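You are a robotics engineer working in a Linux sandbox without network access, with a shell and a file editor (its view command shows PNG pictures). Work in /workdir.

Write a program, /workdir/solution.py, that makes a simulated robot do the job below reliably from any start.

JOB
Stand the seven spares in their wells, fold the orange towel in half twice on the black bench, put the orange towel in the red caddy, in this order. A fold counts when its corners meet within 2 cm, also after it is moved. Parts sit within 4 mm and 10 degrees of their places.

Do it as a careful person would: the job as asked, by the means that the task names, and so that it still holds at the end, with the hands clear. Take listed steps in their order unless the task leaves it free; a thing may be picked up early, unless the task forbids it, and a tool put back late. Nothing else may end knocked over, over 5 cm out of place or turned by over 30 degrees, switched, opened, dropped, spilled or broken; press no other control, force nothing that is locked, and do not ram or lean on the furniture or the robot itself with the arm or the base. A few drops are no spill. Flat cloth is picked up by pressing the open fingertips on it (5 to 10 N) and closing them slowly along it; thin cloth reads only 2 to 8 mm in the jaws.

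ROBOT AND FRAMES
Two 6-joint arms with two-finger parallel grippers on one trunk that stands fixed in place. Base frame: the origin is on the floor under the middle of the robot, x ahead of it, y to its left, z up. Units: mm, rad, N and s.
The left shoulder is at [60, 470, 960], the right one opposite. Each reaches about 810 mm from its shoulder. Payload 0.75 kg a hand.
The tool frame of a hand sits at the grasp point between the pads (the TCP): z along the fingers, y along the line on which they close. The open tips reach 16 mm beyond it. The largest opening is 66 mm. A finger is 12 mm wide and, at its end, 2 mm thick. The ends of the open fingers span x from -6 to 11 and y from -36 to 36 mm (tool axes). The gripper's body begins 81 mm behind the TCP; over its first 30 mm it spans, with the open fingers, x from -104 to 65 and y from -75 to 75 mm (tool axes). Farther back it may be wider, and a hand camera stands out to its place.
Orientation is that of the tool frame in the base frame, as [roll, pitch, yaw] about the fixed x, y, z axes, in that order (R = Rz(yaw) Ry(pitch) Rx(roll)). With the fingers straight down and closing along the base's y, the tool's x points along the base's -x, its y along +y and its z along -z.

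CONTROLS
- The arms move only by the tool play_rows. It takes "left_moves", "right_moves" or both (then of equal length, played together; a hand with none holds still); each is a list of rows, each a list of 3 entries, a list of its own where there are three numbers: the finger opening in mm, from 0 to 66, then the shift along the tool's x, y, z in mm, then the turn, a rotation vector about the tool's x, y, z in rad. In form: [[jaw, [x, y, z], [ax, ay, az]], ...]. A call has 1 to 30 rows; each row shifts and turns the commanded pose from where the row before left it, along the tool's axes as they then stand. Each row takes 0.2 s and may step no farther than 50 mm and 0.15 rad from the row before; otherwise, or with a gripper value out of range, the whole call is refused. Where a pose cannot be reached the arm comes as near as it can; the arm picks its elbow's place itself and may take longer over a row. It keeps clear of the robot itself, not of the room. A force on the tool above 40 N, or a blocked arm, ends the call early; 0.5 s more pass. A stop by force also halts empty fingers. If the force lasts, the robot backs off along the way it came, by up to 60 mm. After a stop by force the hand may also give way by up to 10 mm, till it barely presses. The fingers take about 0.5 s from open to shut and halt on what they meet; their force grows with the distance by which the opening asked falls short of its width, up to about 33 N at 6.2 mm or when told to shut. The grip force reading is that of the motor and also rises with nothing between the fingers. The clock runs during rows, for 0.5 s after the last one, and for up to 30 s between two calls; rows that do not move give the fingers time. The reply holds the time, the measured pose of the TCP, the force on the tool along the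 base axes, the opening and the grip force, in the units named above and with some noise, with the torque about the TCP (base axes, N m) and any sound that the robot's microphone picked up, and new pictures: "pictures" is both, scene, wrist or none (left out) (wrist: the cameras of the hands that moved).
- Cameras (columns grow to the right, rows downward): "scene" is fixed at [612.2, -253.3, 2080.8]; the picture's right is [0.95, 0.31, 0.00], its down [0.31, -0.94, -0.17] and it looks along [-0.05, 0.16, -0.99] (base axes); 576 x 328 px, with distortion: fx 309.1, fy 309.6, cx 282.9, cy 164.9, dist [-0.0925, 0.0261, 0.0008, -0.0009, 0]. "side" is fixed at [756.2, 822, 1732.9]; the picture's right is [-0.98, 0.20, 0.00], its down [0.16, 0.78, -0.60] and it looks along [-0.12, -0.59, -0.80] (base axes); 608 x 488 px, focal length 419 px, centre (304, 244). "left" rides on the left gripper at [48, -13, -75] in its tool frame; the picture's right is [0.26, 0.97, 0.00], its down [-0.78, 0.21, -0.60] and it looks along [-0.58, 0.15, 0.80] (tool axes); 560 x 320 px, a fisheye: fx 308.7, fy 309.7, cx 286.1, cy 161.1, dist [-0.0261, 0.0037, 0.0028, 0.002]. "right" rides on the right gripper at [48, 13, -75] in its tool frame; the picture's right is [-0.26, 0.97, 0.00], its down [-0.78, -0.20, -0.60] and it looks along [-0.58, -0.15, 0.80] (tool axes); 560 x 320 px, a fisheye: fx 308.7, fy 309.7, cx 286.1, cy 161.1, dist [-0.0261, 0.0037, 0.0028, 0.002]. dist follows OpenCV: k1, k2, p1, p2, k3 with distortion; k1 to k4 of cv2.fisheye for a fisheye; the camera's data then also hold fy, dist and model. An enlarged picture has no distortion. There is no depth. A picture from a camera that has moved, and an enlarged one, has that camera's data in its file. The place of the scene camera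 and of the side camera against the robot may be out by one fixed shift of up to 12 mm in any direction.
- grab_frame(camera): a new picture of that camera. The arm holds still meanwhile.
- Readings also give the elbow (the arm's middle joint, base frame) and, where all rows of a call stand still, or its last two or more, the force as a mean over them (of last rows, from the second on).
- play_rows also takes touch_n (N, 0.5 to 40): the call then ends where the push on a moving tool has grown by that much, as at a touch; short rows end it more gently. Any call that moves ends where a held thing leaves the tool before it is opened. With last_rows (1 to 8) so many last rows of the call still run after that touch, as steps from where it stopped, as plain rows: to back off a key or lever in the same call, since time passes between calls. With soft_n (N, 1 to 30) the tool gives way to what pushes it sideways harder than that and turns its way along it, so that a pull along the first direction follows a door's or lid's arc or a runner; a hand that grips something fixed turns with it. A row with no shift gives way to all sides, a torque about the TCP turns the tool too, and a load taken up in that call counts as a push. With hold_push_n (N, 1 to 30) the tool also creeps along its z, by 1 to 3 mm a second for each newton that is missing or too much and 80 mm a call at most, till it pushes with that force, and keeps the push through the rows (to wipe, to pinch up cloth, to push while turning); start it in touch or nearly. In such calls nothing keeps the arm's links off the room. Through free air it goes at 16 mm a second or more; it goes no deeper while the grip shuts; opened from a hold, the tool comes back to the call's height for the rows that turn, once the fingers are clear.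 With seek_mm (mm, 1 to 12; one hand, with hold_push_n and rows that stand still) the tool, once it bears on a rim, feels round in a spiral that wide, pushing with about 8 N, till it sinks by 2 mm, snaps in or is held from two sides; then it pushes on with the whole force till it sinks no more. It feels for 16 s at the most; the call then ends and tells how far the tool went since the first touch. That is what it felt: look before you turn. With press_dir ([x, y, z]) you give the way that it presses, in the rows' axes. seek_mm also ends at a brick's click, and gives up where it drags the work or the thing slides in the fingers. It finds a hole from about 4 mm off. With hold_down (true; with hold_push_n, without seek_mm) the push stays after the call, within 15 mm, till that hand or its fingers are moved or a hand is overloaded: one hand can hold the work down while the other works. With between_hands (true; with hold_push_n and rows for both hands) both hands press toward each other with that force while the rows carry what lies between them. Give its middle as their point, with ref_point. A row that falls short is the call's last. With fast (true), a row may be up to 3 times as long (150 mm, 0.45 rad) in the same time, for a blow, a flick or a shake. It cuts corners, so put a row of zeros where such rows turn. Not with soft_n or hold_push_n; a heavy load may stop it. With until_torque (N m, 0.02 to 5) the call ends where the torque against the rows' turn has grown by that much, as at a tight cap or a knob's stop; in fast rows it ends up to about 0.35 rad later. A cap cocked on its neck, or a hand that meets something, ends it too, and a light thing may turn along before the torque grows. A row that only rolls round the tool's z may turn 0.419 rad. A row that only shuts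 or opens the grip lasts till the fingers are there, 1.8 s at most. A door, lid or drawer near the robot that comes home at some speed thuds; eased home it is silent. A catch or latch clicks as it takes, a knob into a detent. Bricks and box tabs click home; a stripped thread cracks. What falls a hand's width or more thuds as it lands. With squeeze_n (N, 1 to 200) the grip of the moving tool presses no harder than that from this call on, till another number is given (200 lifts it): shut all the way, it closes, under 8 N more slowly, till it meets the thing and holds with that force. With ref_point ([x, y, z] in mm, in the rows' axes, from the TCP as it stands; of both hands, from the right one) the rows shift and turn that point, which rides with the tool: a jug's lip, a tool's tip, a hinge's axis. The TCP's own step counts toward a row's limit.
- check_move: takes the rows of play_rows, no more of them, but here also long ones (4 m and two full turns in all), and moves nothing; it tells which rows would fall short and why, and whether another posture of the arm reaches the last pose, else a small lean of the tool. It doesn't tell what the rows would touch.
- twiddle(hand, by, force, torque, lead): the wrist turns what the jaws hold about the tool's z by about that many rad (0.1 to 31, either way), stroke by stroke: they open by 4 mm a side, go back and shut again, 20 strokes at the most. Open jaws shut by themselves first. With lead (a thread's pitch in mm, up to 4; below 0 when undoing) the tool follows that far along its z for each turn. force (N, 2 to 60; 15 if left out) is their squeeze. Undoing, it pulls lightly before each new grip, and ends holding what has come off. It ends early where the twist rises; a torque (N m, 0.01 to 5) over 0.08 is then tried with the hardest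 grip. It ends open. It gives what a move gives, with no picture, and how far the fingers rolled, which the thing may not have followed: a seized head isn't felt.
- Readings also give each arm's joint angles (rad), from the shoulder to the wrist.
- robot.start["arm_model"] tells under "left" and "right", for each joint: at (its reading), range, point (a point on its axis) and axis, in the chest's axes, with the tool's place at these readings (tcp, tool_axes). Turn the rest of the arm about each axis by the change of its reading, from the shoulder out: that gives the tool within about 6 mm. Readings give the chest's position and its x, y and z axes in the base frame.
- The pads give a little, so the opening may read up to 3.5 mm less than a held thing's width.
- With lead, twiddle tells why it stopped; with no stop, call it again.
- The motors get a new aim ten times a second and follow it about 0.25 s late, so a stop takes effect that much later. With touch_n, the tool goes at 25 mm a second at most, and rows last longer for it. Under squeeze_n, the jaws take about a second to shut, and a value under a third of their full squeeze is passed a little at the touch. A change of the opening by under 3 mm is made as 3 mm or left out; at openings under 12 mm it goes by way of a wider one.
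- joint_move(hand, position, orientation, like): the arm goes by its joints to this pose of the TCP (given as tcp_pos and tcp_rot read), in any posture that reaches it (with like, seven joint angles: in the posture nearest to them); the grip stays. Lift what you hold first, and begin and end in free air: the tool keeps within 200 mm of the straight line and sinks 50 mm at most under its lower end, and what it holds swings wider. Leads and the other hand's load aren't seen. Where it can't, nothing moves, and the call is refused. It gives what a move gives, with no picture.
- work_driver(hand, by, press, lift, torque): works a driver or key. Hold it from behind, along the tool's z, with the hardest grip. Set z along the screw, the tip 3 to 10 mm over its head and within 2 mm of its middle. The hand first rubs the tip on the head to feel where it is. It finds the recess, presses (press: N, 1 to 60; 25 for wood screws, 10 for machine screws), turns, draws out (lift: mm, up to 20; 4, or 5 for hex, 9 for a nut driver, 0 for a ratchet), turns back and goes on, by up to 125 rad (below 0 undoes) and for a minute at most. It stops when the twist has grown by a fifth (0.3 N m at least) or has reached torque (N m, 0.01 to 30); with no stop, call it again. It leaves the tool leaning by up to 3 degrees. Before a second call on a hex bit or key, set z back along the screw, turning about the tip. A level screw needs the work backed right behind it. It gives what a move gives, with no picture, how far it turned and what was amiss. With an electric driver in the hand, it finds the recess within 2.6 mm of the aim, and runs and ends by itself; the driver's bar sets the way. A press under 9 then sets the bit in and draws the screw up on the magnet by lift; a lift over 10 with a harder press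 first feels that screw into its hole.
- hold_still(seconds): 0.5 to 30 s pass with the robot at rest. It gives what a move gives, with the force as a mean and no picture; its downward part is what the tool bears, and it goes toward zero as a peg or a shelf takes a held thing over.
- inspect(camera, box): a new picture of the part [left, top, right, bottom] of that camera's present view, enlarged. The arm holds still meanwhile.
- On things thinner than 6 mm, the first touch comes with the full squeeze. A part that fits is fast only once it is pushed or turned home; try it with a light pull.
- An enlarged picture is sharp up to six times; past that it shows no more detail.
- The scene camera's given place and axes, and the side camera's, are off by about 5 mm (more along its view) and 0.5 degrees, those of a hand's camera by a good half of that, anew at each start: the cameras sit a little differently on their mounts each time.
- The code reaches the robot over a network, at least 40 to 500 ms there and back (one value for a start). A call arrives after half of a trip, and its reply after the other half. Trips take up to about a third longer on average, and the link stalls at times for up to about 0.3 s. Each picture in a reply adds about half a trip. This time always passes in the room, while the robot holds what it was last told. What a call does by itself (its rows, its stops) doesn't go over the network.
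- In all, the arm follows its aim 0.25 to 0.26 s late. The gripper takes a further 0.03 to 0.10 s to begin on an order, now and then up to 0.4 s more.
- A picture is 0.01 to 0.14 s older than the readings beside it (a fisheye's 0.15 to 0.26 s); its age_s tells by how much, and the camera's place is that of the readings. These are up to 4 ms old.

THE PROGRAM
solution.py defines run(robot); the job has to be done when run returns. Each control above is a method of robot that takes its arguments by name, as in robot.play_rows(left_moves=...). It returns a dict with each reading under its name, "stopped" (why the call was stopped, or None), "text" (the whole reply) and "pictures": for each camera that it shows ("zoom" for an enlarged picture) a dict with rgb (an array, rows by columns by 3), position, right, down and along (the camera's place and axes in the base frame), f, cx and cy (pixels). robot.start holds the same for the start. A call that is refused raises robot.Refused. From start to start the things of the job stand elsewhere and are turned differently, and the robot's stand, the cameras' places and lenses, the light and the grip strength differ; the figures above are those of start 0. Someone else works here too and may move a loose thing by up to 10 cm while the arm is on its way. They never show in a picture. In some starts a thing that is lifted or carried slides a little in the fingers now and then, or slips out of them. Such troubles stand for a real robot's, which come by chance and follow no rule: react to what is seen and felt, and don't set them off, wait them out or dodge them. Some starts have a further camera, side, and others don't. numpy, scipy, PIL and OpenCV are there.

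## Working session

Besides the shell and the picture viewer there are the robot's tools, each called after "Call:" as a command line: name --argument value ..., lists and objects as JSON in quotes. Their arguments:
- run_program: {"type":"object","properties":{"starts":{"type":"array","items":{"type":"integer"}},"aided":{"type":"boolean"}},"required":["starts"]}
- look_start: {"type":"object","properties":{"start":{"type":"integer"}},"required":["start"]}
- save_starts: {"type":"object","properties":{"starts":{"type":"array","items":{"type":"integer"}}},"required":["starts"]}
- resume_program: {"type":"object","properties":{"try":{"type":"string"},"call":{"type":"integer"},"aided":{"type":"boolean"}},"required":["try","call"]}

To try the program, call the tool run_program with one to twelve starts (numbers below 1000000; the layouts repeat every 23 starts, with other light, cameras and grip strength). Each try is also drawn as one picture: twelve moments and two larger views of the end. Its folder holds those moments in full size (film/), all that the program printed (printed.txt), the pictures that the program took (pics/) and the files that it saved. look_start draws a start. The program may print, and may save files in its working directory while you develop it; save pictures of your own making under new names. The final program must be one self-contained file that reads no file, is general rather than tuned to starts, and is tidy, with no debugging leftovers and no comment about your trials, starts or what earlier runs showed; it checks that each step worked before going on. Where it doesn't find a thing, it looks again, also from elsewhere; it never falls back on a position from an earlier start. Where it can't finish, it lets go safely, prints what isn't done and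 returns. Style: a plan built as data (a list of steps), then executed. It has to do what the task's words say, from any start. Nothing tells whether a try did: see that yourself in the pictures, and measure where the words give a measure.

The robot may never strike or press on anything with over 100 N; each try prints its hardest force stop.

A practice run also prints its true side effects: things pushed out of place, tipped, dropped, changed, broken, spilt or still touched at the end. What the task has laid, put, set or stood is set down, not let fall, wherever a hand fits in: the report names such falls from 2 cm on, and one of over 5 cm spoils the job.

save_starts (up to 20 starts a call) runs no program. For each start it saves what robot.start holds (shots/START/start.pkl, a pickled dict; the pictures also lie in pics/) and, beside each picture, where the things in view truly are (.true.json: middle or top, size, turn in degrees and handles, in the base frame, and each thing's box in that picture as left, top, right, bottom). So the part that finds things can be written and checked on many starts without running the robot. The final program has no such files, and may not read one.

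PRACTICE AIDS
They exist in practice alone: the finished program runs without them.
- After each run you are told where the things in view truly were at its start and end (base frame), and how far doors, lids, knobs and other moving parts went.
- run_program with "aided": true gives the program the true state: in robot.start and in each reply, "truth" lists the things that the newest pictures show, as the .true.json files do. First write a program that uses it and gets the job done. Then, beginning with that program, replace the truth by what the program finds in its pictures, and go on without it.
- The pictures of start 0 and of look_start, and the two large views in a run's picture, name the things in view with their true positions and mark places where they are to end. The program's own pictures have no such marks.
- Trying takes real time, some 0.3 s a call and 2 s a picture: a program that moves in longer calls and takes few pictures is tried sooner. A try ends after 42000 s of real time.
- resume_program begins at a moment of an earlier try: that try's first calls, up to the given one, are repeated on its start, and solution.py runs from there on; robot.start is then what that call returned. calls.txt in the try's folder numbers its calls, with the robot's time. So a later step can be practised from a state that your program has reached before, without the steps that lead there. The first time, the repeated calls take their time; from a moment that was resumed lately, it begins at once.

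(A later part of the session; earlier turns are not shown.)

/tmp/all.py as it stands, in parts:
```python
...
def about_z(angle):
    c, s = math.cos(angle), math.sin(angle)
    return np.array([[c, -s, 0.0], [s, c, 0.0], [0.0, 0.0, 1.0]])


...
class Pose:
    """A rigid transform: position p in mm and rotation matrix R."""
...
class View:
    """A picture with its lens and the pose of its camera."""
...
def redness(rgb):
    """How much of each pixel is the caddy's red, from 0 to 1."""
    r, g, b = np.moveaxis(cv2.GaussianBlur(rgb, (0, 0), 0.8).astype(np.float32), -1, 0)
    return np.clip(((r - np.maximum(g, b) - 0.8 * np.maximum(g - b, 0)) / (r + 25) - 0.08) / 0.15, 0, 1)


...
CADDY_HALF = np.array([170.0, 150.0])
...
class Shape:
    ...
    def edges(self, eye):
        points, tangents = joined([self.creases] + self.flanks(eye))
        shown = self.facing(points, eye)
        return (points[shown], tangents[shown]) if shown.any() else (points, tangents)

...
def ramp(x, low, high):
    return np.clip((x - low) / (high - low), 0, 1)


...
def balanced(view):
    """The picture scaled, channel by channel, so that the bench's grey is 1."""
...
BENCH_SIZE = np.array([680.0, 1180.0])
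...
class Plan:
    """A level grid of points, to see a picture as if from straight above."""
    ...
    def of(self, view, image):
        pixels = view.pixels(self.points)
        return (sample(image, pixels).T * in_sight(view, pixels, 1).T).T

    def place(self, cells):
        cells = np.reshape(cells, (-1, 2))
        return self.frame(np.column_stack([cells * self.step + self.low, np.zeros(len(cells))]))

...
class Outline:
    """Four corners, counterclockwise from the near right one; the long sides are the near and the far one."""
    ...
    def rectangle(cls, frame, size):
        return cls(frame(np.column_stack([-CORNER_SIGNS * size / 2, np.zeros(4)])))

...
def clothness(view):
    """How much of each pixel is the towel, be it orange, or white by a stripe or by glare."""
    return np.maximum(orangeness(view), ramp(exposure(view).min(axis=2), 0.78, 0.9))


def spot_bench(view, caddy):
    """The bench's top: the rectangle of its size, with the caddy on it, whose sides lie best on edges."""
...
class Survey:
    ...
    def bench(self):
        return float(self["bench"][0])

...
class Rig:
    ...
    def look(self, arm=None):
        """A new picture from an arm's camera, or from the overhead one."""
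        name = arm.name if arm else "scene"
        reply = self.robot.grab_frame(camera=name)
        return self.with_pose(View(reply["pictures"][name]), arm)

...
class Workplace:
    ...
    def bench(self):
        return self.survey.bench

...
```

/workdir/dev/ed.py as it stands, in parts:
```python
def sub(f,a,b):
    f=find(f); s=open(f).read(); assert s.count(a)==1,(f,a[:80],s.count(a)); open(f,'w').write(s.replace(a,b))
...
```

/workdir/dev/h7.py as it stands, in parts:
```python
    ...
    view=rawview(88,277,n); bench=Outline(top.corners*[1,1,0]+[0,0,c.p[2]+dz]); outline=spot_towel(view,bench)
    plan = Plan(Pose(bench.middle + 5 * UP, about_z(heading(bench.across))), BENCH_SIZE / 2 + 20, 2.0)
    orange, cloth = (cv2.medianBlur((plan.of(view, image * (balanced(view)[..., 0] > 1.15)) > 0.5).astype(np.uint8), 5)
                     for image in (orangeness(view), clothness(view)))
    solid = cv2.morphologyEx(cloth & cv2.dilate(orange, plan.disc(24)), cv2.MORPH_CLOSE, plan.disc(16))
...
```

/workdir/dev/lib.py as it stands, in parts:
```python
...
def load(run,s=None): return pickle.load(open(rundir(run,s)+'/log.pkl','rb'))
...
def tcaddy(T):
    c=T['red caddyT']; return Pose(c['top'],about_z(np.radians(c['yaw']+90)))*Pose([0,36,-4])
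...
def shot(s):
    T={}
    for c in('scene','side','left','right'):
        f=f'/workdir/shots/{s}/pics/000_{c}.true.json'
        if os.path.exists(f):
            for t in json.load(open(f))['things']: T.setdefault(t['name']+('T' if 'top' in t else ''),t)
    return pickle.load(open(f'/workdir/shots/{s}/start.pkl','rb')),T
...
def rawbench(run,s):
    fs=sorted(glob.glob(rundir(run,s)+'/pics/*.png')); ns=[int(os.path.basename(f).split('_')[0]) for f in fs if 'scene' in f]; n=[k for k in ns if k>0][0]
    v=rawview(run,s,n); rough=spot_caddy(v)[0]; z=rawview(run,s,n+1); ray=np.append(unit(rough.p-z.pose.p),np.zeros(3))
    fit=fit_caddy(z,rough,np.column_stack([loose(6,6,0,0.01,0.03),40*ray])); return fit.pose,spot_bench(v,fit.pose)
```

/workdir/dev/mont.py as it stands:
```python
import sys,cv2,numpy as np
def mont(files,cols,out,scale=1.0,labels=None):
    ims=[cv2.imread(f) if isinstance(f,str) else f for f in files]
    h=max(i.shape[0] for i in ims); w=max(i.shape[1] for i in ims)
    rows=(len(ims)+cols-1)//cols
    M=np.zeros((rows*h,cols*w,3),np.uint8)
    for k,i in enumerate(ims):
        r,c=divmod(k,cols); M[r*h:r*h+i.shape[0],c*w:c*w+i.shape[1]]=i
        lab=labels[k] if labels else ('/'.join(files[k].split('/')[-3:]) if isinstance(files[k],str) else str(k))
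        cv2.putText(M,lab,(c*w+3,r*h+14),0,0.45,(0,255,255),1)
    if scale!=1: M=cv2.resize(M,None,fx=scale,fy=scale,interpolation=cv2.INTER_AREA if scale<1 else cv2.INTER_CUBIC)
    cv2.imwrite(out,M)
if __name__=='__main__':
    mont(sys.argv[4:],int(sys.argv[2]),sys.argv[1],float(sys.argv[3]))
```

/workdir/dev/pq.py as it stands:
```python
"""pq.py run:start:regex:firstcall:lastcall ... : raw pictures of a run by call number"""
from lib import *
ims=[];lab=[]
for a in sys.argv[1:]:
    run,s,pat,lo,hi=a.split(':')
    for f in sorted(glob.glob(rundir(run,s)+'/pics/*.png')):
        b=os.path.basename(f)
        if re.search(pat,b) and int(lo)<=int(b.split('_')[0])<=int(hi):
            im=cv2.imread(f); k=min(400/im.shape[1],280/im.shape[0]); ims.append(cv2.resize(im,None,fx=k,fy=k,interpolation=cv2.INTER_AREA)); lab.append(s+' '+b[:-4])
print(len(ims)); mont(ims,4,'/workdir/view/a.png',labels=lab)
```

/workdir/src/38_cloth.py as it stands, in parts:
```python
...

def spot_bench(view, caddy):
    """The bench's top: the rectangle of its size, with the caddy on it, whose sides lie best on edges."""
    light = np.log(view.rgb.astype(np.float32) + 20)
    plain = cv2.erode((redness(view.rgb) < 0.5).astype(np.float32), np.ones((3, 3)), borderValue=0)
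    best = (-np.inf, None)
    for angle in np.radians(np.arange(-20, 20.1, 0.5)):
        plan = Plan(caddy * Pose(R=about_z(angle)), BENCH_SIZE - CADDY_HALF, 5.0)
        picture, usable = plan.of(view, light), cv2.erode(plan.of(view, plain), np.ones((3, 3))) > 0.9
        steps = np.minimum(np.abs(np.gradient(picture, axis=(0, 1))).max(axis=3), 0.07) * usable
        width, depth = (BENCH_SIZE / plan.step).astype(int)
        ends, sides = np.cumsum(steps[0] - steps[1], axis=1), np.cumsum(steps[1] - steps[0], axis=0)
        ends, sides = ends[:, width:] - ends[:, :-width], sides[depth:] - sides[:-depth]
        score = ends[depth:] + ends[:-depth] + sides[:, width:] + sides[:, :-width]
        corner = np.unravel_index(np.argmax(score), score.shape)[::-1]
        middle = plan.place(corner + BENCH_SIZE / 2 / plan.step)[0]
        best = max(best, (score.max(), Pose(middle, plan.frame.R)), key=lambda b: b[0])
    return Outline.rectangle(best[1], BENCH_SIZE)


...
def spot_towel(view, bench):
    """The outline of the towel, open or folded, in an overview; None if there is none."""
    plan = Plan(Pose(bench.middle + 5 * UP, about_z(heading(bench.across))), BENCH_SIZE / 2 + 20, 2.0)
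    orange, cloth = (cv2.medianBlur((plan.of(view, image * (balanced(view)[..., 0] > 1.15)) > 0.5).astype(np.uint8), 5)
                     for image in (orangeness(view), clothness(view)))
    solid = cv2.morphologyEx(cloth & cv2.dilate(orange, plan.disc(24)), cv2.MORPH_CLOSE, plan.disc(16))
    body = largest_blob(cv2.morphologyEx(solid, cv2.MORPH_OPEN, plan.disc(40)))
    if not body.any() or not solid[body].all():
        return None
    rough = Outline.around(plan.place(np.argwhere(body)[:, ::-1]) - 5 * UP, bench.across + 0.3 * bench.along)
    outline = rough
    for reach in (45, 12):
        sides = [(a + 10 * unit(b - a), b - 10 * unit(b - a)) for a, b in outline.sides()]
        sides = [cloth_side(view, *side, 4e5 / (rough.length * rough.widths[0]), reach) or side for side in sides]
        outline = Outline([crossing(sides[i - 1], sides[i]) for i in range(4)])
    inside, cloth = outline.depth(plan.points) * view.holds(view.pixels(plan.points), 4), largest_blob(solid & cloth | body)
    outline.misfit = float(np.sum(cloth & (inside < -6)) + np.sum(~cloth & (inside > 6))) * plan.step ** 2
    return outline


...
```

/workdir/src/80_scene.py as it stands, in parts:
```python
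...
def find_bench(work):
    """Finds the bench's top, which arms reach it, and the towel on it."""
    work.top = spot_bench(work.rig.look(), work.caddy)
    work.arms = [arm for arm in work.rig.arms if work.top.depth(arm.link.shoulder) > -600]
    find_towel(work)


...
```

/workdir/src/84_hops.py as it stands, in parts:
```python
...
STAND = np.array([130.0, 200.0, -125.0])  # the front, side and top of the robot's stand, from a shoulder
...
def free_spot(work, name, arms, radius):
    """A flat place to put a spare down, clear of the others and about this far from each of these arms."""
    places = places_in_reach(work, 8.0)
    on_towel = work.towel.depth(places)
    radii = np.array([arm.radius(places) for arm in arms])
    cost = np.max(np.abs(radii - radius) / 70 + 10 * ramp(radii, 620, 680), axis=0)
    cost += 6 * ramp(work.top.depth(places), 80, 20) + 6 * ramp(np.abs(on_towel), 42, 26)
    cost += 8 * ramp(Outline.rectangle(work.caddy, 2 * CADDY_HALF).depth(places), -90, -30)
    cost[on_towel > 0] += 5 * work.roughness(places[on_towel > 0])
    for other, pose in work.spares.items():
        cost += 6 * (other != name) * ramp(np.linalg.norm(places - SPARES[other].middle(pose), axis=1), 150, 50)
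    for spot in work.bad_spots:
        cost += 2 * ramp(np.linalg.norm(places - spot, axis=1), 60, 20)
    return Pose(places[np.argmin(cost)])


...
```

```bash
cd /workdir/dev; cat > t92.py <<'E'
from lib import *
import multiprocessing as mp
R=pickle.load(open('bench_cases.pkl','rb'))
def new_bench(view, caddy, slack=0, cloth=False, stand=True, wfar=1):
    light = np.log(view.rgb.astype(np.float32) + 20)
    plain = (redness(view.rgb) < 0.5)
    if cloth: plain&=clothness(view)*(balanced(view)[...,0]>1.15)<0.5
    plain = cv2.erode(plain.astype(np.float32), np.ones((3, 3)), borderValue=0)
    best = (-np.inf, None)
    for angle in np.radians(np.arange(-6, 6.1, 0.5)):
        plan = Plan(caddy * Pose(R=about_z(angle)), BENCH_SIZE - CADDY_HALF, 5.0)
        picture, usable = plan.of(view, light), cv2.erode(plan.of(view, plain), np.ones((3, 3))) > 0.9
        steps = np.minimum(np.abs(np.gradient(picture, axis=(0, 1))).max(axis=3), 0.07) * usable
        width, depth = (BENCH_SIZE / plan.step).astype(int)
        ends, sides = np.cumsum(steps[0] - steps[1], axis=1), np.cumsum(steps[1] - steps[0], axis=0)
        ends, sides = ends[:, width:] - ends[:, :-width], sides[depth:] - sides[:-depth]
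        score = ends[depth:] + ends[:-depth] + wfar*ndimage.maximum_filter1d(sides,2*slack+1,axis=1)[:, width:] + sides[:, :-width]
        corner = np.unravel_index(np.argmax(score), score.shape)[::-1]
        middle = plan.place(corner + BENCH_SIZE / 2 / plan.step)[0]
        best = max(best, (score.max(), Pose(middle, plan.frame.R)), key=lambda b: b[0])
    return Outline.rectangle(best[1], BENCH_SIZE)
V=[dict(),dict(cloth=True),dict(slack=6),dict(slack=6,cloth=True),dict(slack=6,cloth=True,wfar=.4)]
def one(r):
    s,run,p,vp,c=r; v=View(p); v.pose=Pose(*vp); v.source=("scene",); c=Pose(*c); true=Outline.rectangle(c*Pose([136,359,0]),BENCH_SIZE); out=[]
    for k in V:
        top=new_bench(v,c,**k); out.append([*((top.corners-true.corners)[[0,3]]@true.across),(top.middle-true.middle)@true.along])
    return out
if __name__=='__main__':
    E=np.array(mp.Pool(2).map(one,R))
    for i,k in enumerate(V): print(k); print(np.percentile(E[:,i],[0,5,25,50,75,95,100],axis=0).T.round()); print([r[0] for r,e in zip(R,E[:,i]) if abs(e).max()>40])
E
time python3 t92.py
```

```text
{}
[[-193.   -6.   -6.   -1.   19.   34.   38.]
 [-183.   -9.   -6.   -6.   14.   26.   42.]
 [  -5.   -4.    1.    6.    7.   26.   26.]]
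[217, 275]
{'cloth': True}
[[-193.   -6.   -6.   -1.   19.   26.   38.]
 [-183.   -9.   -6.   -6.   14.   24.   26.]
 [  -4.   -4.    1.    6.    6.   26.   31.]]
[275]
{'slack': 6}
[[-13.  -6.  -6.  -6.  -6.  -4.   1.]
 [-14.  -9.  -6.  -6.  -6.  -6.  -1.]
 [ -4.  -4.   1.   6.  11.  26.  26.]]
[]
{'slack': 6, 'cloth': True}
[[-13.  -6.  -6.  -6.  -6.   1.   1.]
 [-14.  -9.  -6.  -6.  -6.  -6.  -1.]
 [ -4.  -4.   1.   6.   6.  26.  31.]]
[]
{'slack': 6, 'cloth': True, 'wfar': 0.4}
[[-13.  -6.  -6.  -6.  -6.   1.   1.]
 [-14.  -9.  -6.  -6.  -6.  -6.  -3.]
 [ -4.  -4.   1.   6.   6.  26.  31.]]
[]
real	2m29.597s
user	4m46.546s
sys	0m0.573s
```

```bash
cd /workdir/dev; cat ed.py; python3 - <<'E'
from ed import *
sub('38','''def spot_bench(view, caddy):
    """The bench's top: the rectangle of its size, with the caddy on it, whose sides lie best on edges."""''','''def spot_bench(view, caddy, least_x):
    """The bench's top: the rectangle of its size, with the caddy on it, whose sides lie best on edges beyond least_x."""''')
sub('38',"0.07) * usable\n","0.07) * usable * (plan.points[..., 0] > least_x)\n")
sub('38',"sides[:, width:] + sides[:, :-width]","ndimage.maximum_filter1d(sides, 13)[:, width:] + sides[:, :-width]")
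sub('80',"work.top = spot_bench(work.rig.look(), work.caddy)","work.top = spot_bench(work.rig.look(), work.caddy, work.rig.arms[0].link.shoulder[0] + STAND[0])")
sub('84',"    cost += 6 * ramp(work.top.depth(places), 80, 20) + 6 * ramp(np.abs(on_towel), 42, 26)","    cost += np.interp(work.top.depth(places), (25, 45, 80), (40, 4, 0)) + 6 * ramp(np.abs(on_towel), 42, 26)")
sub('38','''BENCH_SIZE / 2 + 20, 2.0)
    orange, cloth = (cv2.medianBlur((plan.of(view, image * (balanced(view)[..., 0] > 1.15)) > 0.5).astype(np.uint8), 5)
''','''BENCH_SIZE / 2 + 60, 2.0)
    bright, on_bench = balanced(view)[..., 0] > 1.15, bench.depth(plan.points) > -20
    orange, cloth = (cv2.medianBlur((plan.of(view, image * bright) * on_bench > 0.5).astype(np.uint8), 5)
''')
sub('38','''    if not body.any() or not solid[body].all():''','''    if not body.any() or not solid[body].all():''')
E
sed -i 's/spot_bench(v,fit.pose)/spot_bench(v,fit.pose,190)/' lib.py; python3 replay.py; cat ../runs/088_start267/printed.txt | cut -c1-140; ls ../runs/088_start267/pics | grep png | tail -70 | tr '\n' ' '
```

```text
def sub(f,a,b):
    f=find(f); s=open(f).read(); assert s.count(a)==1,(f,a[:80],s.count(a)); open(f,'w').write(s.replace(a,b))
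def find(f):
    import glob
    return f if '/' in f else glob.glob('/workdir/src/'+f+'*')[0]
def swap(f,name,new):
    """replace top-level def/class, or 'Class.method'"""
    import ast
    f=find(f); s=open(f).read(); body=ast.parse(s).body
    for part in name.split('.'):
        node=[n for n in body if getattr(n,'name',None)==part][0]; body=node.body
    L=s.split('\n'); a=min([node.lineno]+[d.lineno for d in node.decorator_list])-1; b=node.end_lineno
    if not new:
        while b<len(L)-1 and not L[b].strip(): b+=1
    open(f,'w').write('\n'.join(L[:a]+(new.rstrip('\n').lstrip('\n').split('\n') if new else [])+L[b:]))
towel [ 329.33 -189.48  584.3  -199.47  596.32  204.33  358.74  213.93] 404.13521390175663 [255.15 237.75] 0.0
[ 519.81 -381.22  732.47] [[ 311.76 -608.03  732.47]
 [ 991.74 -602.15  732.47]
 [ 981.54  577.8   732.47]
 [ 301.57  571.93  732.47]] [130. 365.   0.]
[433.7   -4.07 736.47]
While trying to fold the towel in half along its length: the fingers caught a wrinkle
While trying to fold the towel in half along its length: the fingers caught a wrinkle
While trying to fold the towel in half along its length: the towel doesn't lie flat
While trying to fold the towel in half along its length: the towel doesn't lie flat
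While trying to fold the towel in half along its length: the towel doesn't lie flat
While trying to fold the towel in half along its length: the towel doesn't lie flat
While trying to fold the towel in half along its length: the towel doesn't lie flat
While trying to fold the towel in half along its length: the towel doesn't lie flat
Stopped: the towel doesn't lie open. Not done: fold the towel in half along its length; fold the towel in half across; square the towel's co
447_zoom.png 449_right.png 452_right.png 456_right.png 460_right.png 462_right.png 479_right.png 481_zoom.png 482_scene.png 483_zoom.png 484_zoom.png 486_left.png 489_left.png 494_left.png 498_left.png 506_left.png 508_zoom.png 509_scene.png 510_zoom.png 511_zoom.png 513_right.png 516_right.png 520_right.png 524_right.png 526_right.png 540_right.png 542_zoom.png 544_right.png 546_right.png 548_right.png 552_right.png 556_right.png 558_right.png 560_right.png 562_scene.png 563_zoom.png 565_left.png 568_right.png 588_scene.png 589_zoom.png 598_scene.png 599_zoom.png 601_left.png 604_right.png 620_scene.png 621_zoom.png 630_scene.png 631_zoom.png 634_scene.png 635_zoom.png 644_scene.png 645_zoom.png 648_scene.png 649_zoom.png 659_scene.png 660_zoom.png 663_scene.png 664_zoom.png 673_scene.png 674_zoom.png 677_scene.png 678_zoom.png 687_scene.png 688_zoom.png 691_scene.png 692_zoom.png 700_scene.png 701_zoom.png 704_scene.png 705_zoom.png 
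```

```bash
cd /workdir/dev; python3 pq.py '88:267:zoom|left|right:563:674'
```

```text
15
```

View /workdir/view/a.png

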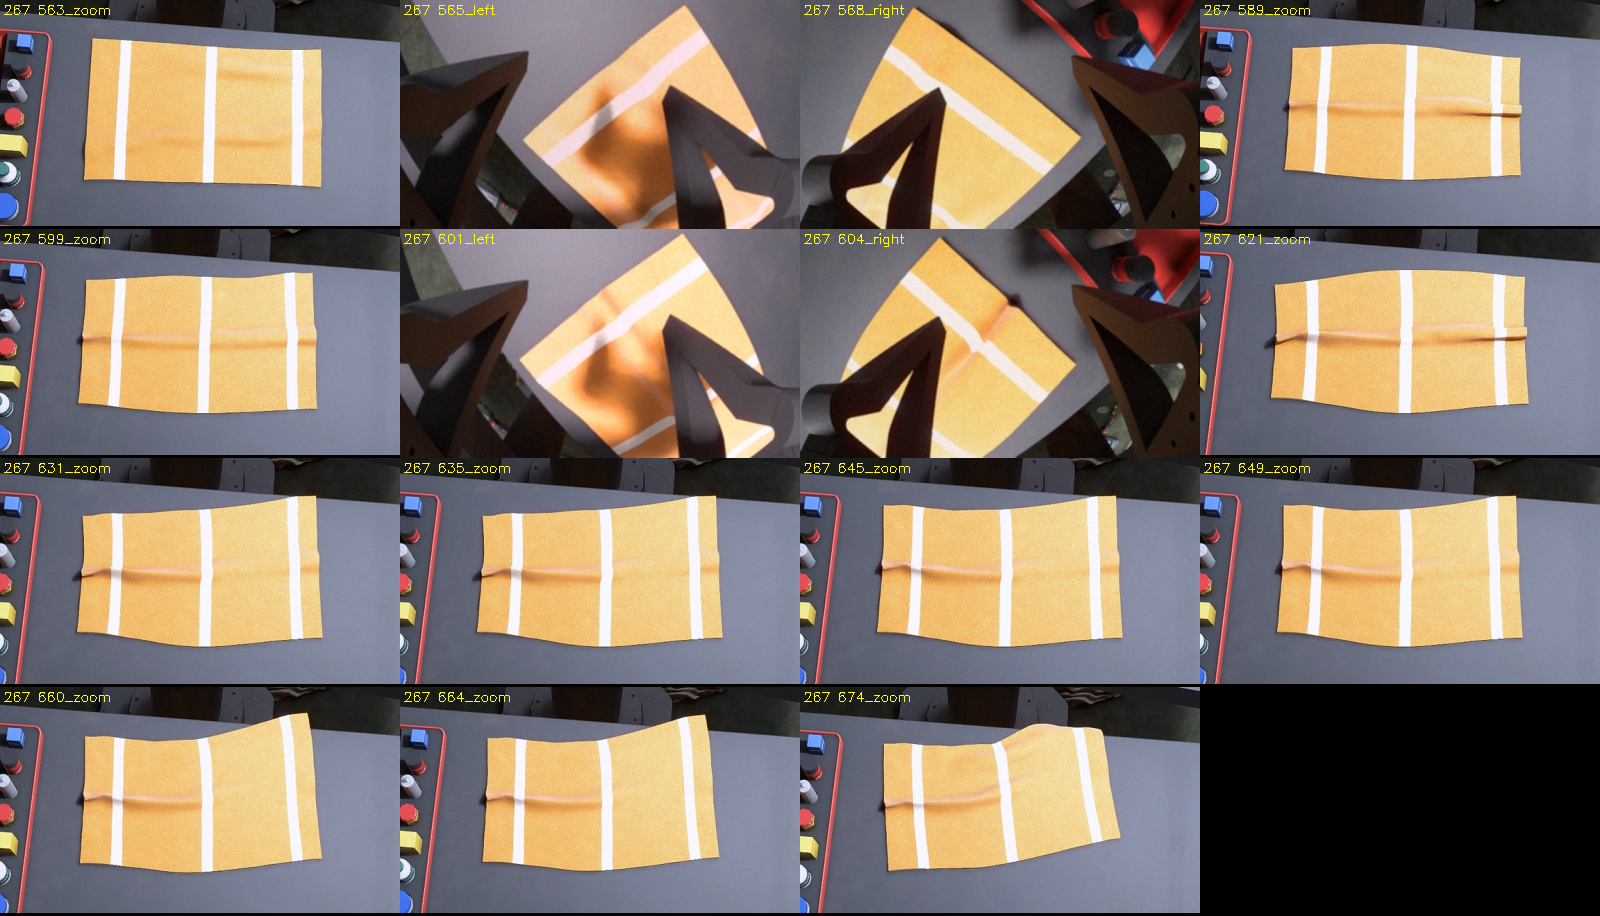

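```bash
cd /workdir; cat mk.sh; cat dev/y1.py; grep -h "pinched" runs/0[5-8]*/notes.txt | python3 -c "
import sys,re,numpy as np
W=[float(x) for l in sys.stdin for x in re.findall(r'\] ([0-9.]+)',l)]
print(np.histogram(W,np.arange(0,20,1)))"; grep -h pinched runs/087*/notes.txt | head -3
```

```text
#!/bin/bash
cd /workdir; cat src/*.py > /tmp/all.py; python3 dev/lint.py /tmp/all.py || { echo "def run(robot): pass" > solution.py; exit 1; }
cat src/*.py dev/x_base.py dev/$1 > solution.py; echo "$2" >> solution.py; python3 -m py_compile solution.py
import traceback
def run(robot):
    r=Rec(robot)
    try:
        first=0
        if globals().get("VARIANTS"): variant(*VARIANTS)
        if globals().get('RESUME'):
            run_,n,first=RESUME(robot) if callable(RESUME) else RESUME; w=restore(r,run_,n)
        else: w=Workplace(r)
        for step in PLAN[first:globals().get('UPTO',99)]:
            t=time.time(); c=time.process_time(); note('STEP',step.what)
            try: carry_out(w,step)
            except Unfinished as e: note('UNFINISHED',e); print('UNFINISHED',step.what,e); break
            rough=w.roughness; w.roughness=None; checkpoint(w,'%.0fs'%(time.time()-t)); w.roughness=rough
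    except Exception: note(traceback.format_exc()); print(traceback.format_exc()[-90:])
    finally: save()
(array([  7,   2,   0,  42, 120,   4,   1,   4,   2,   0,   2,   0,   0,
         0,   0,   0,   0,   0,   0]), array([ 0,  1,  2,  3,  4,  5,  6,  7,  8,  9, 10, 11, 12, 13, 14, 15, 16,
       17, 18, 19]))
[569] pinched (([-2.5  3.7  4. ] 4.60) ([-2.4 -1.9  2.6] 4.30))
[564] pinched (([-2.9  3.5  3. ] 3.60) ([-0.7 -4.4  2.7] 4.00))
[550] pinched (([-1.1  2.1  2. ] 4.30) ([-1.7 -3.3  2.7] 4.60))
```

```bash
cd /workdir/dev; cat tw6.py; python3 - <<'E'
from lib import *
for s in (274,21,1010,1102,1125,1148,1171,1033,1056,1079):
    try: st,T=shot(s)
    except: continue
    b=T['black benchT']; print(s,s%23,b['top'],b['yaw'],np.array(T['orange towel']['corners'])[:,:2].ravel(), tcaddy(T).p)
E
```

```text
from tw import *
import pickle
import cv2
A=[]
for f in sorted(glob.glob('/workdir/runs/*/notes.txt')):
    n=f.split('/')[3]
    if int(n[:3])<int(sys.argv[1]): continue
    t=open(f).read()
    if 'STEP fold the towel in half along' not in t: continue
    t=t.split('STEP fold the towel in half along')[1].split('STEP')[0]
    m=re.search(r'PINCH_BIAS = (\{.*?\}|\S+)',open(f.replace('notes.txt','solution.py')).read())
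    if not m or 'MISHAP' in t or 'slid' in t or t.count('pinched')!=1: continue
    bias=eval(m[1]); lim=3 if isinstance(bias,dict) else 2; bias=bias if lim==3 else dict(left=bias,right=bias); T=[np.array(re.findall(r'-?\d+',l.split('TRUE')[1].split('))')[0]),float).reshape(4,3)[:,:2] for l in t.split('\n') if 'TRUE' in l]
    if len(T)<2: continue
    c,e=T[0],T[-1]; ac=(c[1]+c[2]-c[0]-c[3]); ac/=np.linalg.norm(ac); al=e[2]-e[1]; al/=np.linalg.norm(al); ac2=np.array([al[1],-al[0]])
    nums=lambda s:np.array(re.findall(r'-?\d+\.?\d*',s),float)
    sh=[float(x) for x in re.findall(r'wrinkle shift (\S+)',t)]; pin=nums(t.split('pinched')[1].split('\n')[0]).reshape(2,4); pr=nums(t.split('pressed')[1].split('\n')[0]).reshape(2,3)
    for i,(h,a,b) in enumerate((('left',3,2),('right',0,1))):
        est=nums(t.split('end '+h)[1].split(']')[0]).reshape(2,2); sg=(1,-1)[i]
        A.append((i,int(n[:3]),int(n.split('start')[1]),(est.mean(0)-(c[a]+c[b])/2)@ac,np.clip(sh[i],-lim,lim),bias[h],sg*pr[i,1],sg*pin[i,1],pin[i,3],(e[a]-e[b])@ac2,(e[a]-e[b])@al,np.linalg.norm(c[a]-c[b]),np.linalg.norm(est[0]-est[1])))
A=np.array(A); np.set_printoptions(precision=1)
im=np.full((520,1000,3),255,np.uint8)
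for i in (0,1):
    B=A[A[:,0]==i]; print(len(B),'mean',B[:,3:].mean(0),'\n   sd',B[:,3:].std(0))
    X=np.column_stack([B[:,3:8],np.ones(len(B))]); k=np.linalg.lstsq(X,B[:,9],rcond=None)[0]; print('  coef',k,(B[:,9]-X@k).std())
    for g in range(-10,11,2): cv2.line(im,(250+500*i+22*g,0),(250+500*i+22*g,520),(0,0,0) if g==0 else (220,220,220))
    for g in range(-20,31,10): cv2.line(im,(0,300-10*g),(1000,300-10*g),(0,0,0) if g==0 else (220,220,220))
    for b in B: cv2.circle(im,(int(250+500*i+22*(b[3]+b[4]+b[5]+b[6])),int(300-10*b[9])),3,(0,0,255) if b[8]>5.5 else (255,0,0),-1)
cv2.imwrite('/workdir/view/a.png',im); pickle.dump(A,open('f1.pkl','wb'))
274 21 [370.0, -971.0, 747.0] -138.0 [   68.  -889.   250. -1063.   525.  -773.   349.  -605.] [   12.75 -1112.91   747.  ]
21 21 [518.0, -836.0, 741.0] -138.0 [ 216. -754.  398. -928.  673. -639.  497. -471.] [ 160.75 -978.91  741.  ]
1010 21 [568.0, -6.0, 736.0] -93.0 [ 296. -161.  548. -155.  538.  243.  295.  238.] [ 415.88 -359.05  736.  ]
1102 21 [568.0, -6.0, 732.0] -93.0 [ 296. -161.  548. -156.  538.  243.  295.  238.] [ 415.88 -359.05  732.  ]
1125 21 [568.0, -6.0, 737.0] -93.0 [ 296. -161.  548. -155.  538.  243.  295.  238.] [ 415.88 -359.05  737.  ]
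1148 21 [370.0, -971.0, 744.0] -138.0 [   68.  -889.   250. -1063.   525.  -773.   349.  -605.] [   12.75 -1112.91   744.  ]
1171 21 [568.0, -6.0, 736.0] -93.0 [ 296. -161.  548. -156.  538.  243.  295.  238.] [ 415.88 -359.05  736.  ]
1033 21 [568.0, -6.0, 739.0] -93.0 [ 296. -161.  548. -156.  538.  243.  295.  238.] [ 415.88 -359.05  739.  ]
1056 21 [370.0, -971.0, 744.0] -138.0 [   68.  -889.   250. -1063.   525.  -773.   349.  -605.] [   12.75 -1112.91   744.  ]
1079 21 [325.0, 953.0, 750.0] -3.0 [480. 681. 474. 933.  76. 923.  81. 680.] [678.05 800.88 750.  ]
```

View /workdir/runs/088_start274/film.png

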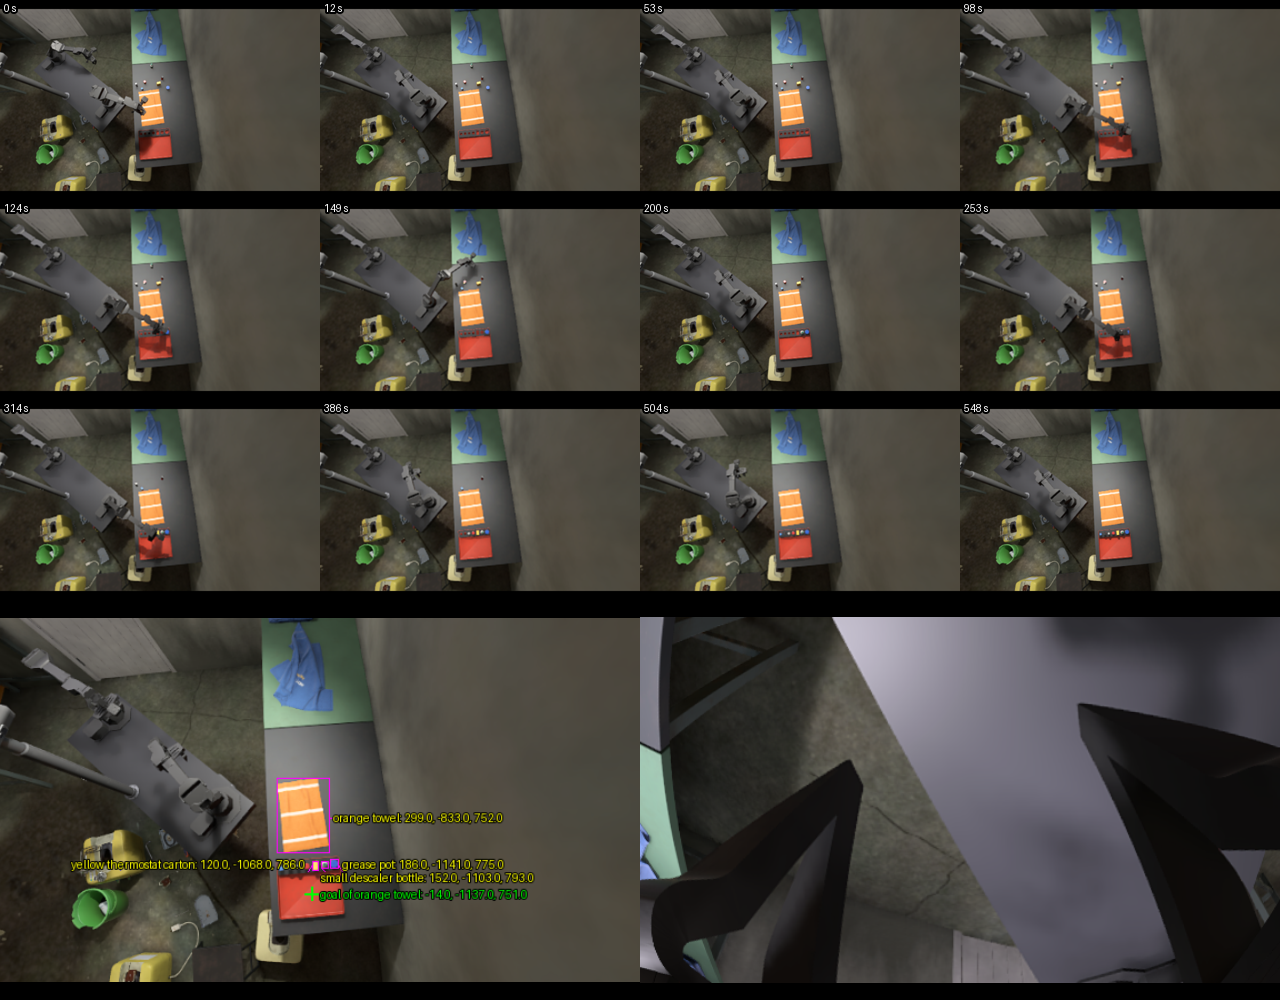

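```bash
cd /workdir/dev; cat x_base.py; cat final.py; ls y*.py; cat ../g.sh ../m.sh ../n.sh
```

```text
import pickle, time, os
LOG=[]
class Rec:
    def __init__(s,robot):
        s.r=robot; s.start=robot.start; s.last=robot.start; s.Refused=robot.Refused
        LOG.append(('start',{},s.strip(robot.start)))
    def strip(s,d):
        o=dict(d); o['pictures']={c:{k:(cv2.imencode('.png',v[...,::-1])[1] if k=='rgb' else v) for k,v in p.items()} for c,p in (d.get('pictures') or {}).items()}
        return o
    def __getattr__(s,n):
        f=getattr(s.r,n)
        def g(**k):
            t=time.time(); d=f(**k); o=s.strip(d); o['wall']=time.time()-t; LOG.append((n,k,o))
            if 'left_tcp_pos' in d: s.last=d
            return d
        return g
def save(): pickle.dump(LOG,open('log.pkl','wb'))
def tag(**k): LOG[-1][2].update(k)
def rpose(d,h): return Pose(d[h+'_tcp_pos'],Rotation.from_euler('xyz',d[h+'_tcp_rot']).as_matrix())
def xtool(yaw,tilt=0,side=0):
    return about_z(yaw)@turn([side,0,0])@turn([0,-tilt,0])@np.diag([-1.,1,-1])
def xrows(a,b,jaw,step=40,astep=0.12):
    w=turn_of(a.R.T@b.R)
    n=int(max(1,np.ceil(length(b.p-a.p)/step),np.ceil(length(w)/astep)))
    out=[];R=a.R
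    for i in range(n):
        out.append([float(jaw),(R.T@(b.p-a.p)/n).tolist(),(w/n).tolist()]); R=R@turn(w/n)
    return out
class X:
    def __init__(s,r,h): s.r=r; s.h=h; s.c=rpose(r.last,h); s.jaw=66
    def go(s,T,still=2,step=40,**k):
        rows=xrows(s.c,T,s.jaw,step)+[[s.jaw,[0,0,0],[0,0,0]]]*still
        while len(rows)>30: s.r.play_rows(**{s.h+'_moves':rows[:30]}); rows=rows[30:]
        d=s.r.play_rows(**{s.h+'_moves':rows},**k); s.c=T; tag(cmd=(s.h,T.p,T.R)); return d
    def jm(s,T):
        d=s.r.joint_move(hand=s.h,position=T.p.tolist(),orientation=Rotation.from_matrix(T.R).as_euler('xyz').tolist()); s.c=T; tag(cmd=(s.h,T.p,T.R)); return d
def xzoom(r,cam,view,P,rad):
    px=view.pixels(np.array(P,float)); h=rad*view.focal[0]/length(np.array(P)-view.pose.p)
    b=[px[0]-h,px[1]-h,px[0]+h,px[1]+h]
    b=[int(round(np.clip(v,0,m))) for v,m in zip(b,list(view.size)*2)]
    try: return r.inspect(camera=cam,box=b)
    except r.Refused as e: print('refused',b,e)
def truths(d): return {t['name']+('T' if 'top' in t else ''):t for t in d.get('truth',[])}
import warnings; warnings.filterwarnings("ignore",message="Gimbal")
def fmt(a):
    if isinstance(a,Pose): return fmt(a.p)+fmt(np.degrees(Rotation.from_matrix(a.R).as_euler('xyz')))
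    if isinstance(a,(float,np.floating)): return '%.2f'%a
    if isinstance(a,np.ndarray): return np.array2string(a,precision=1,suppress_small=True,max_line_width=200).replace('\n','')
    if isinstance(a,(list,tuple)): return '('+' '.join(fmt(x) for x in a)+')'
    return str(a)
def note(*a):
    n=sum(1 for x in LOG if x[0] not in('start','check_move'))
    NOTES.append('[%d] '%n+' '.join(fmt(x) for x in a))
NOTES=[]
def save():
    pickle.dump(LOG,open('log.pkl','wb')); open('notes.txt','w').write('\n'.join(NOTES)+'\n')
TN={'grease pot':'grease pot','descaler bottle':'small descaler bottle','thermostat carton':'yellow thermostat carton','drain valve':'drain valve','anode rod':'anode rod','sealant stick':'sealant stick','lamp carton':'blue lamp carton'}
def tspare(T,n):
    t=T[TN[n]]; return Pose(t['centre'][:2]+[t['foot_top_z'][0]],about_z(np.radians(t['yaw']+90)))
_wp=Rig.with_pose
def _wp2(self,view,arm):
    v=_wp(self,view,arm); tag(vpose=(v.pose.p,v.pose.R),arm=arm and arm.name,tool=arm and (arm.pose.p,arm.pose.R),width=arm and arm.width,bench=self.survey.bench if 'bench' in self.survey.blocks else None); return v
Rig.with_pose=_wp2
import types,io
class _P(pickle.Pickler):
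    def persistent_id(s,o):
        if isinstance(o,Rec): return 'ROBOT'
        if isinstance(o,(type,types.FunctionType)) and globals().get(o.__name__) is o: return o.__name__
def ncalls(): return BASE[0]+sum(1 for x in LOG if x[0] not in('start','check_move'))
BASE=[0]
def checkpoint(w,label=''):
    n=ncalls()
    with open(f'ck{n}.pkl','wb') as f: _P(f).dump(w)
    note('CHECKPOINT',n,label)
def restore(r,run,n):
    class U(pickle.Unpickler):
        def persistent_load(s,i): return r if i=='ROBOT' else globals()[i]
    w=U(open(f'/workdir/runs/{run}/ck{n}.pkl','rb')).load(); BASE[0]=n
    for k,v in vars(Workplace(types.SimpleNamespace(start=start_of(run)))).items(): vars(w).setdefault(k,v)
    return w
def start_of(run):
    d=dict(pickle.load(open('/workdir/shots/0/start.pkl','rb'))); return d
def note(*a): NOTES.append('[%d] '%ncalls()+' '.join(fmt(x) for x in a))
def show(w,p,rad=100):
    if globals().get('SHOW') and 'side' in w.rig.lenses: xzoom(w.rig.robot,'side',w.rig.lenses['side'],p,rad); tag(what='show')
_ft=find_towel
def find_towel(w):
    v=_ft(w); globals().get('SHOW')==2 and tag(what='show'); t=truths(LOG[-1][2]).get('orange towel')
    if t and (t['lies_open']<.94 or len(w.seated)==7):
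        c=np.array(t['own_corners']); note('TRUE',(c-[0,0,w.bench]).astype(int).tolist(),t['lies_open'],'gaps',[round(length((c[i]-c[j])[:2])) for i,j in((0,1),(2,3),(1,2),(0,3),(0,2),(1,3))])
    return v
def peek(w,arm,rad=70):
    if globals().get('SHOW'):
        show(w,arm.pose(UP*16),rad); tr(w,arm); w.rig.look(arm); tag(what='show')
def tr(w,arm=None):
    t=truths(LOG[-1][2]).get('orange towel')
    if t and arm: note('true in tool',arm.pose.inverse()(t['own_corners']).round().astype(int).tolist(),arm.width)
    elif t:
        c=np.array(t['own_corners']); note('true',(c-[0,0,w.bench]).astype(int).tolist(),t['lies_open'],'gaps',[round(length((c[i]-c[j])[:2])) for i,j in((0,1),(2,3),(1,2),(0,3),(0,2),(1,3))])
def variant(*V):
    f='/workdir/dev/counter'; i=int(open(f).read()); open(f,'w').write(str(i+1)); globals().update(V[i%len(V)]); note('VARIANT',V[i%len(V)])
def by_clock(table):
    """pick the run dir whose checkpoint matches the resumed state"""
    def f(robot):
        import glob
        for d in sorted(glob.glob('/workdir/runs/%s_*'%table[0])):
            for l in open(d+'/notes.txt').read().split('STEP ')[table[1]:table[1]+1]:
                m=re.search(r'CHECKPOINT (\d+)',l)
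                if m and d.endswith('start%d'%table[2][int(open('/workdir/dev/counter').read())%len(table[2])]):
                    i=int(open('/workdir/dev/counter').read()); open('/workdir/dev/counter','w').write(str(i+1))
                    note('RESUMED',d,m[1]); return os.path.basename(d),int(m[1]),table[1]
    return f

_ss=sight_spare
def sight_spare(work,arm,name,reach):
    pose=work.spares[name]; best=_ss(work,arm,name,reach)
    tag(what="sight", name=name, fit=best and (best.pose.p, best.pose.R))
    note("sight", name, best and (best.likeness, best.share, work.spares[name].minus(pose) * [1, 1, 1, 57, 57, 57]))
    return best
def match(*cands):
    """cands: (run dir, call, plan index); picks the one whose checkpoint has the resumed state's readings"""
    def f(robot):
        def miss(c):
            w=restore(Rec(robot),c[0],c[1]); LOG.pop(); return abs(w.rig.reply['clock']-robot.start['clock'])
        c=min(cands,key=miss); print('RESUMED',c,round(miss(c))); return c
    return f
import ast,glob,re,sys
s=''.join(open(f).read() for f in sorted(glob.glob('/workdir/src/*.py')))
L=s.split('\n'); drop=set()
def dbg(v):
    if isinstance(v,ast.IfExp): v=v.body
    return isinstance(v,ast.Call) and getattr(v.func,'id','') in('note','tag','show','peek')
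for n in ast.walk(ast.parse(s)):
    if isinstance(n,ast.Expr) and dbg(n.value): drop|=set(range(n.lineno-1,n.end_lineno))
    if isinstance(n,ast.If) and not n.orelse and all(isinstance(b,ast.Expr) and dbg(b.value) for b in n.body): drop|=set(range(n.lineno-1,n.end_lineno))
out='\n'.join(l for i,l in enumerate(L) if i not in drop).rstrip()+'\n'
assert not re.search(r'\b(note|tag|show|peek)\(',out)
open('/workdir/solution.py','w').write(out); print(len(out.split('\n')),'lines')
y1.py
y2.py
y3.py
y4.py
#!/bin/bash
# towel notes of the last N runs
for d in $(ls -d /workdir/runs/* | tail -${1:-1}); do echo "== ${d##*/}"; sed -n '/STEP fold the towel in half along/,$p' $d/notes.txt | grep -E "${2:-TRUE|stagger|dragged|MISHAP|UNFIN|reach|Error}" | cut -d' ' -f2- | uniq | cut -c1-120; done
#!/bin/bash
# m.sh N pattern : notes of the last N runs
for d in $(ls -d /workdir/runs/* | tail -$1); do echo "== $(basename $d)"; sed 's/  */ /g' $d/notes.txt | grep -E "${2:-.}" | cut -c1-${3:-150}; done
#!/bin/bash
d=$(ls -d /workdir/runs/${1:-}* | tail -1); echo $d; sed 's/  */ /g' $d/notes.txt | cut -c1-${2:-170}; tail -3 $d/printed.txt | cut -c1-200
rm -f /workdir/view/a.png; b=$(basename $d); cd /workdir/dev; python3 show.py ${b%%_*} ${b##*start}
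```

```bash
cd /workdir/dev; cat ../runs/088_start271/printed.txt | cut -c1-140;  N=$(ls ../runs/088_start271/pics | tail -1 | cut -c1-3); python3 pq.py "88:271:zoom|left|right:$((N-175)):$((N-20))"
```

```text
While trying to fold the towel in half along its length: the towel isn't where it was seen
While trying to fold the towel in half along its length: the towel isn't where it was seen
While trying to fold the towel in half along its length: the towel isn't where it was seen
The job is done.
35
```

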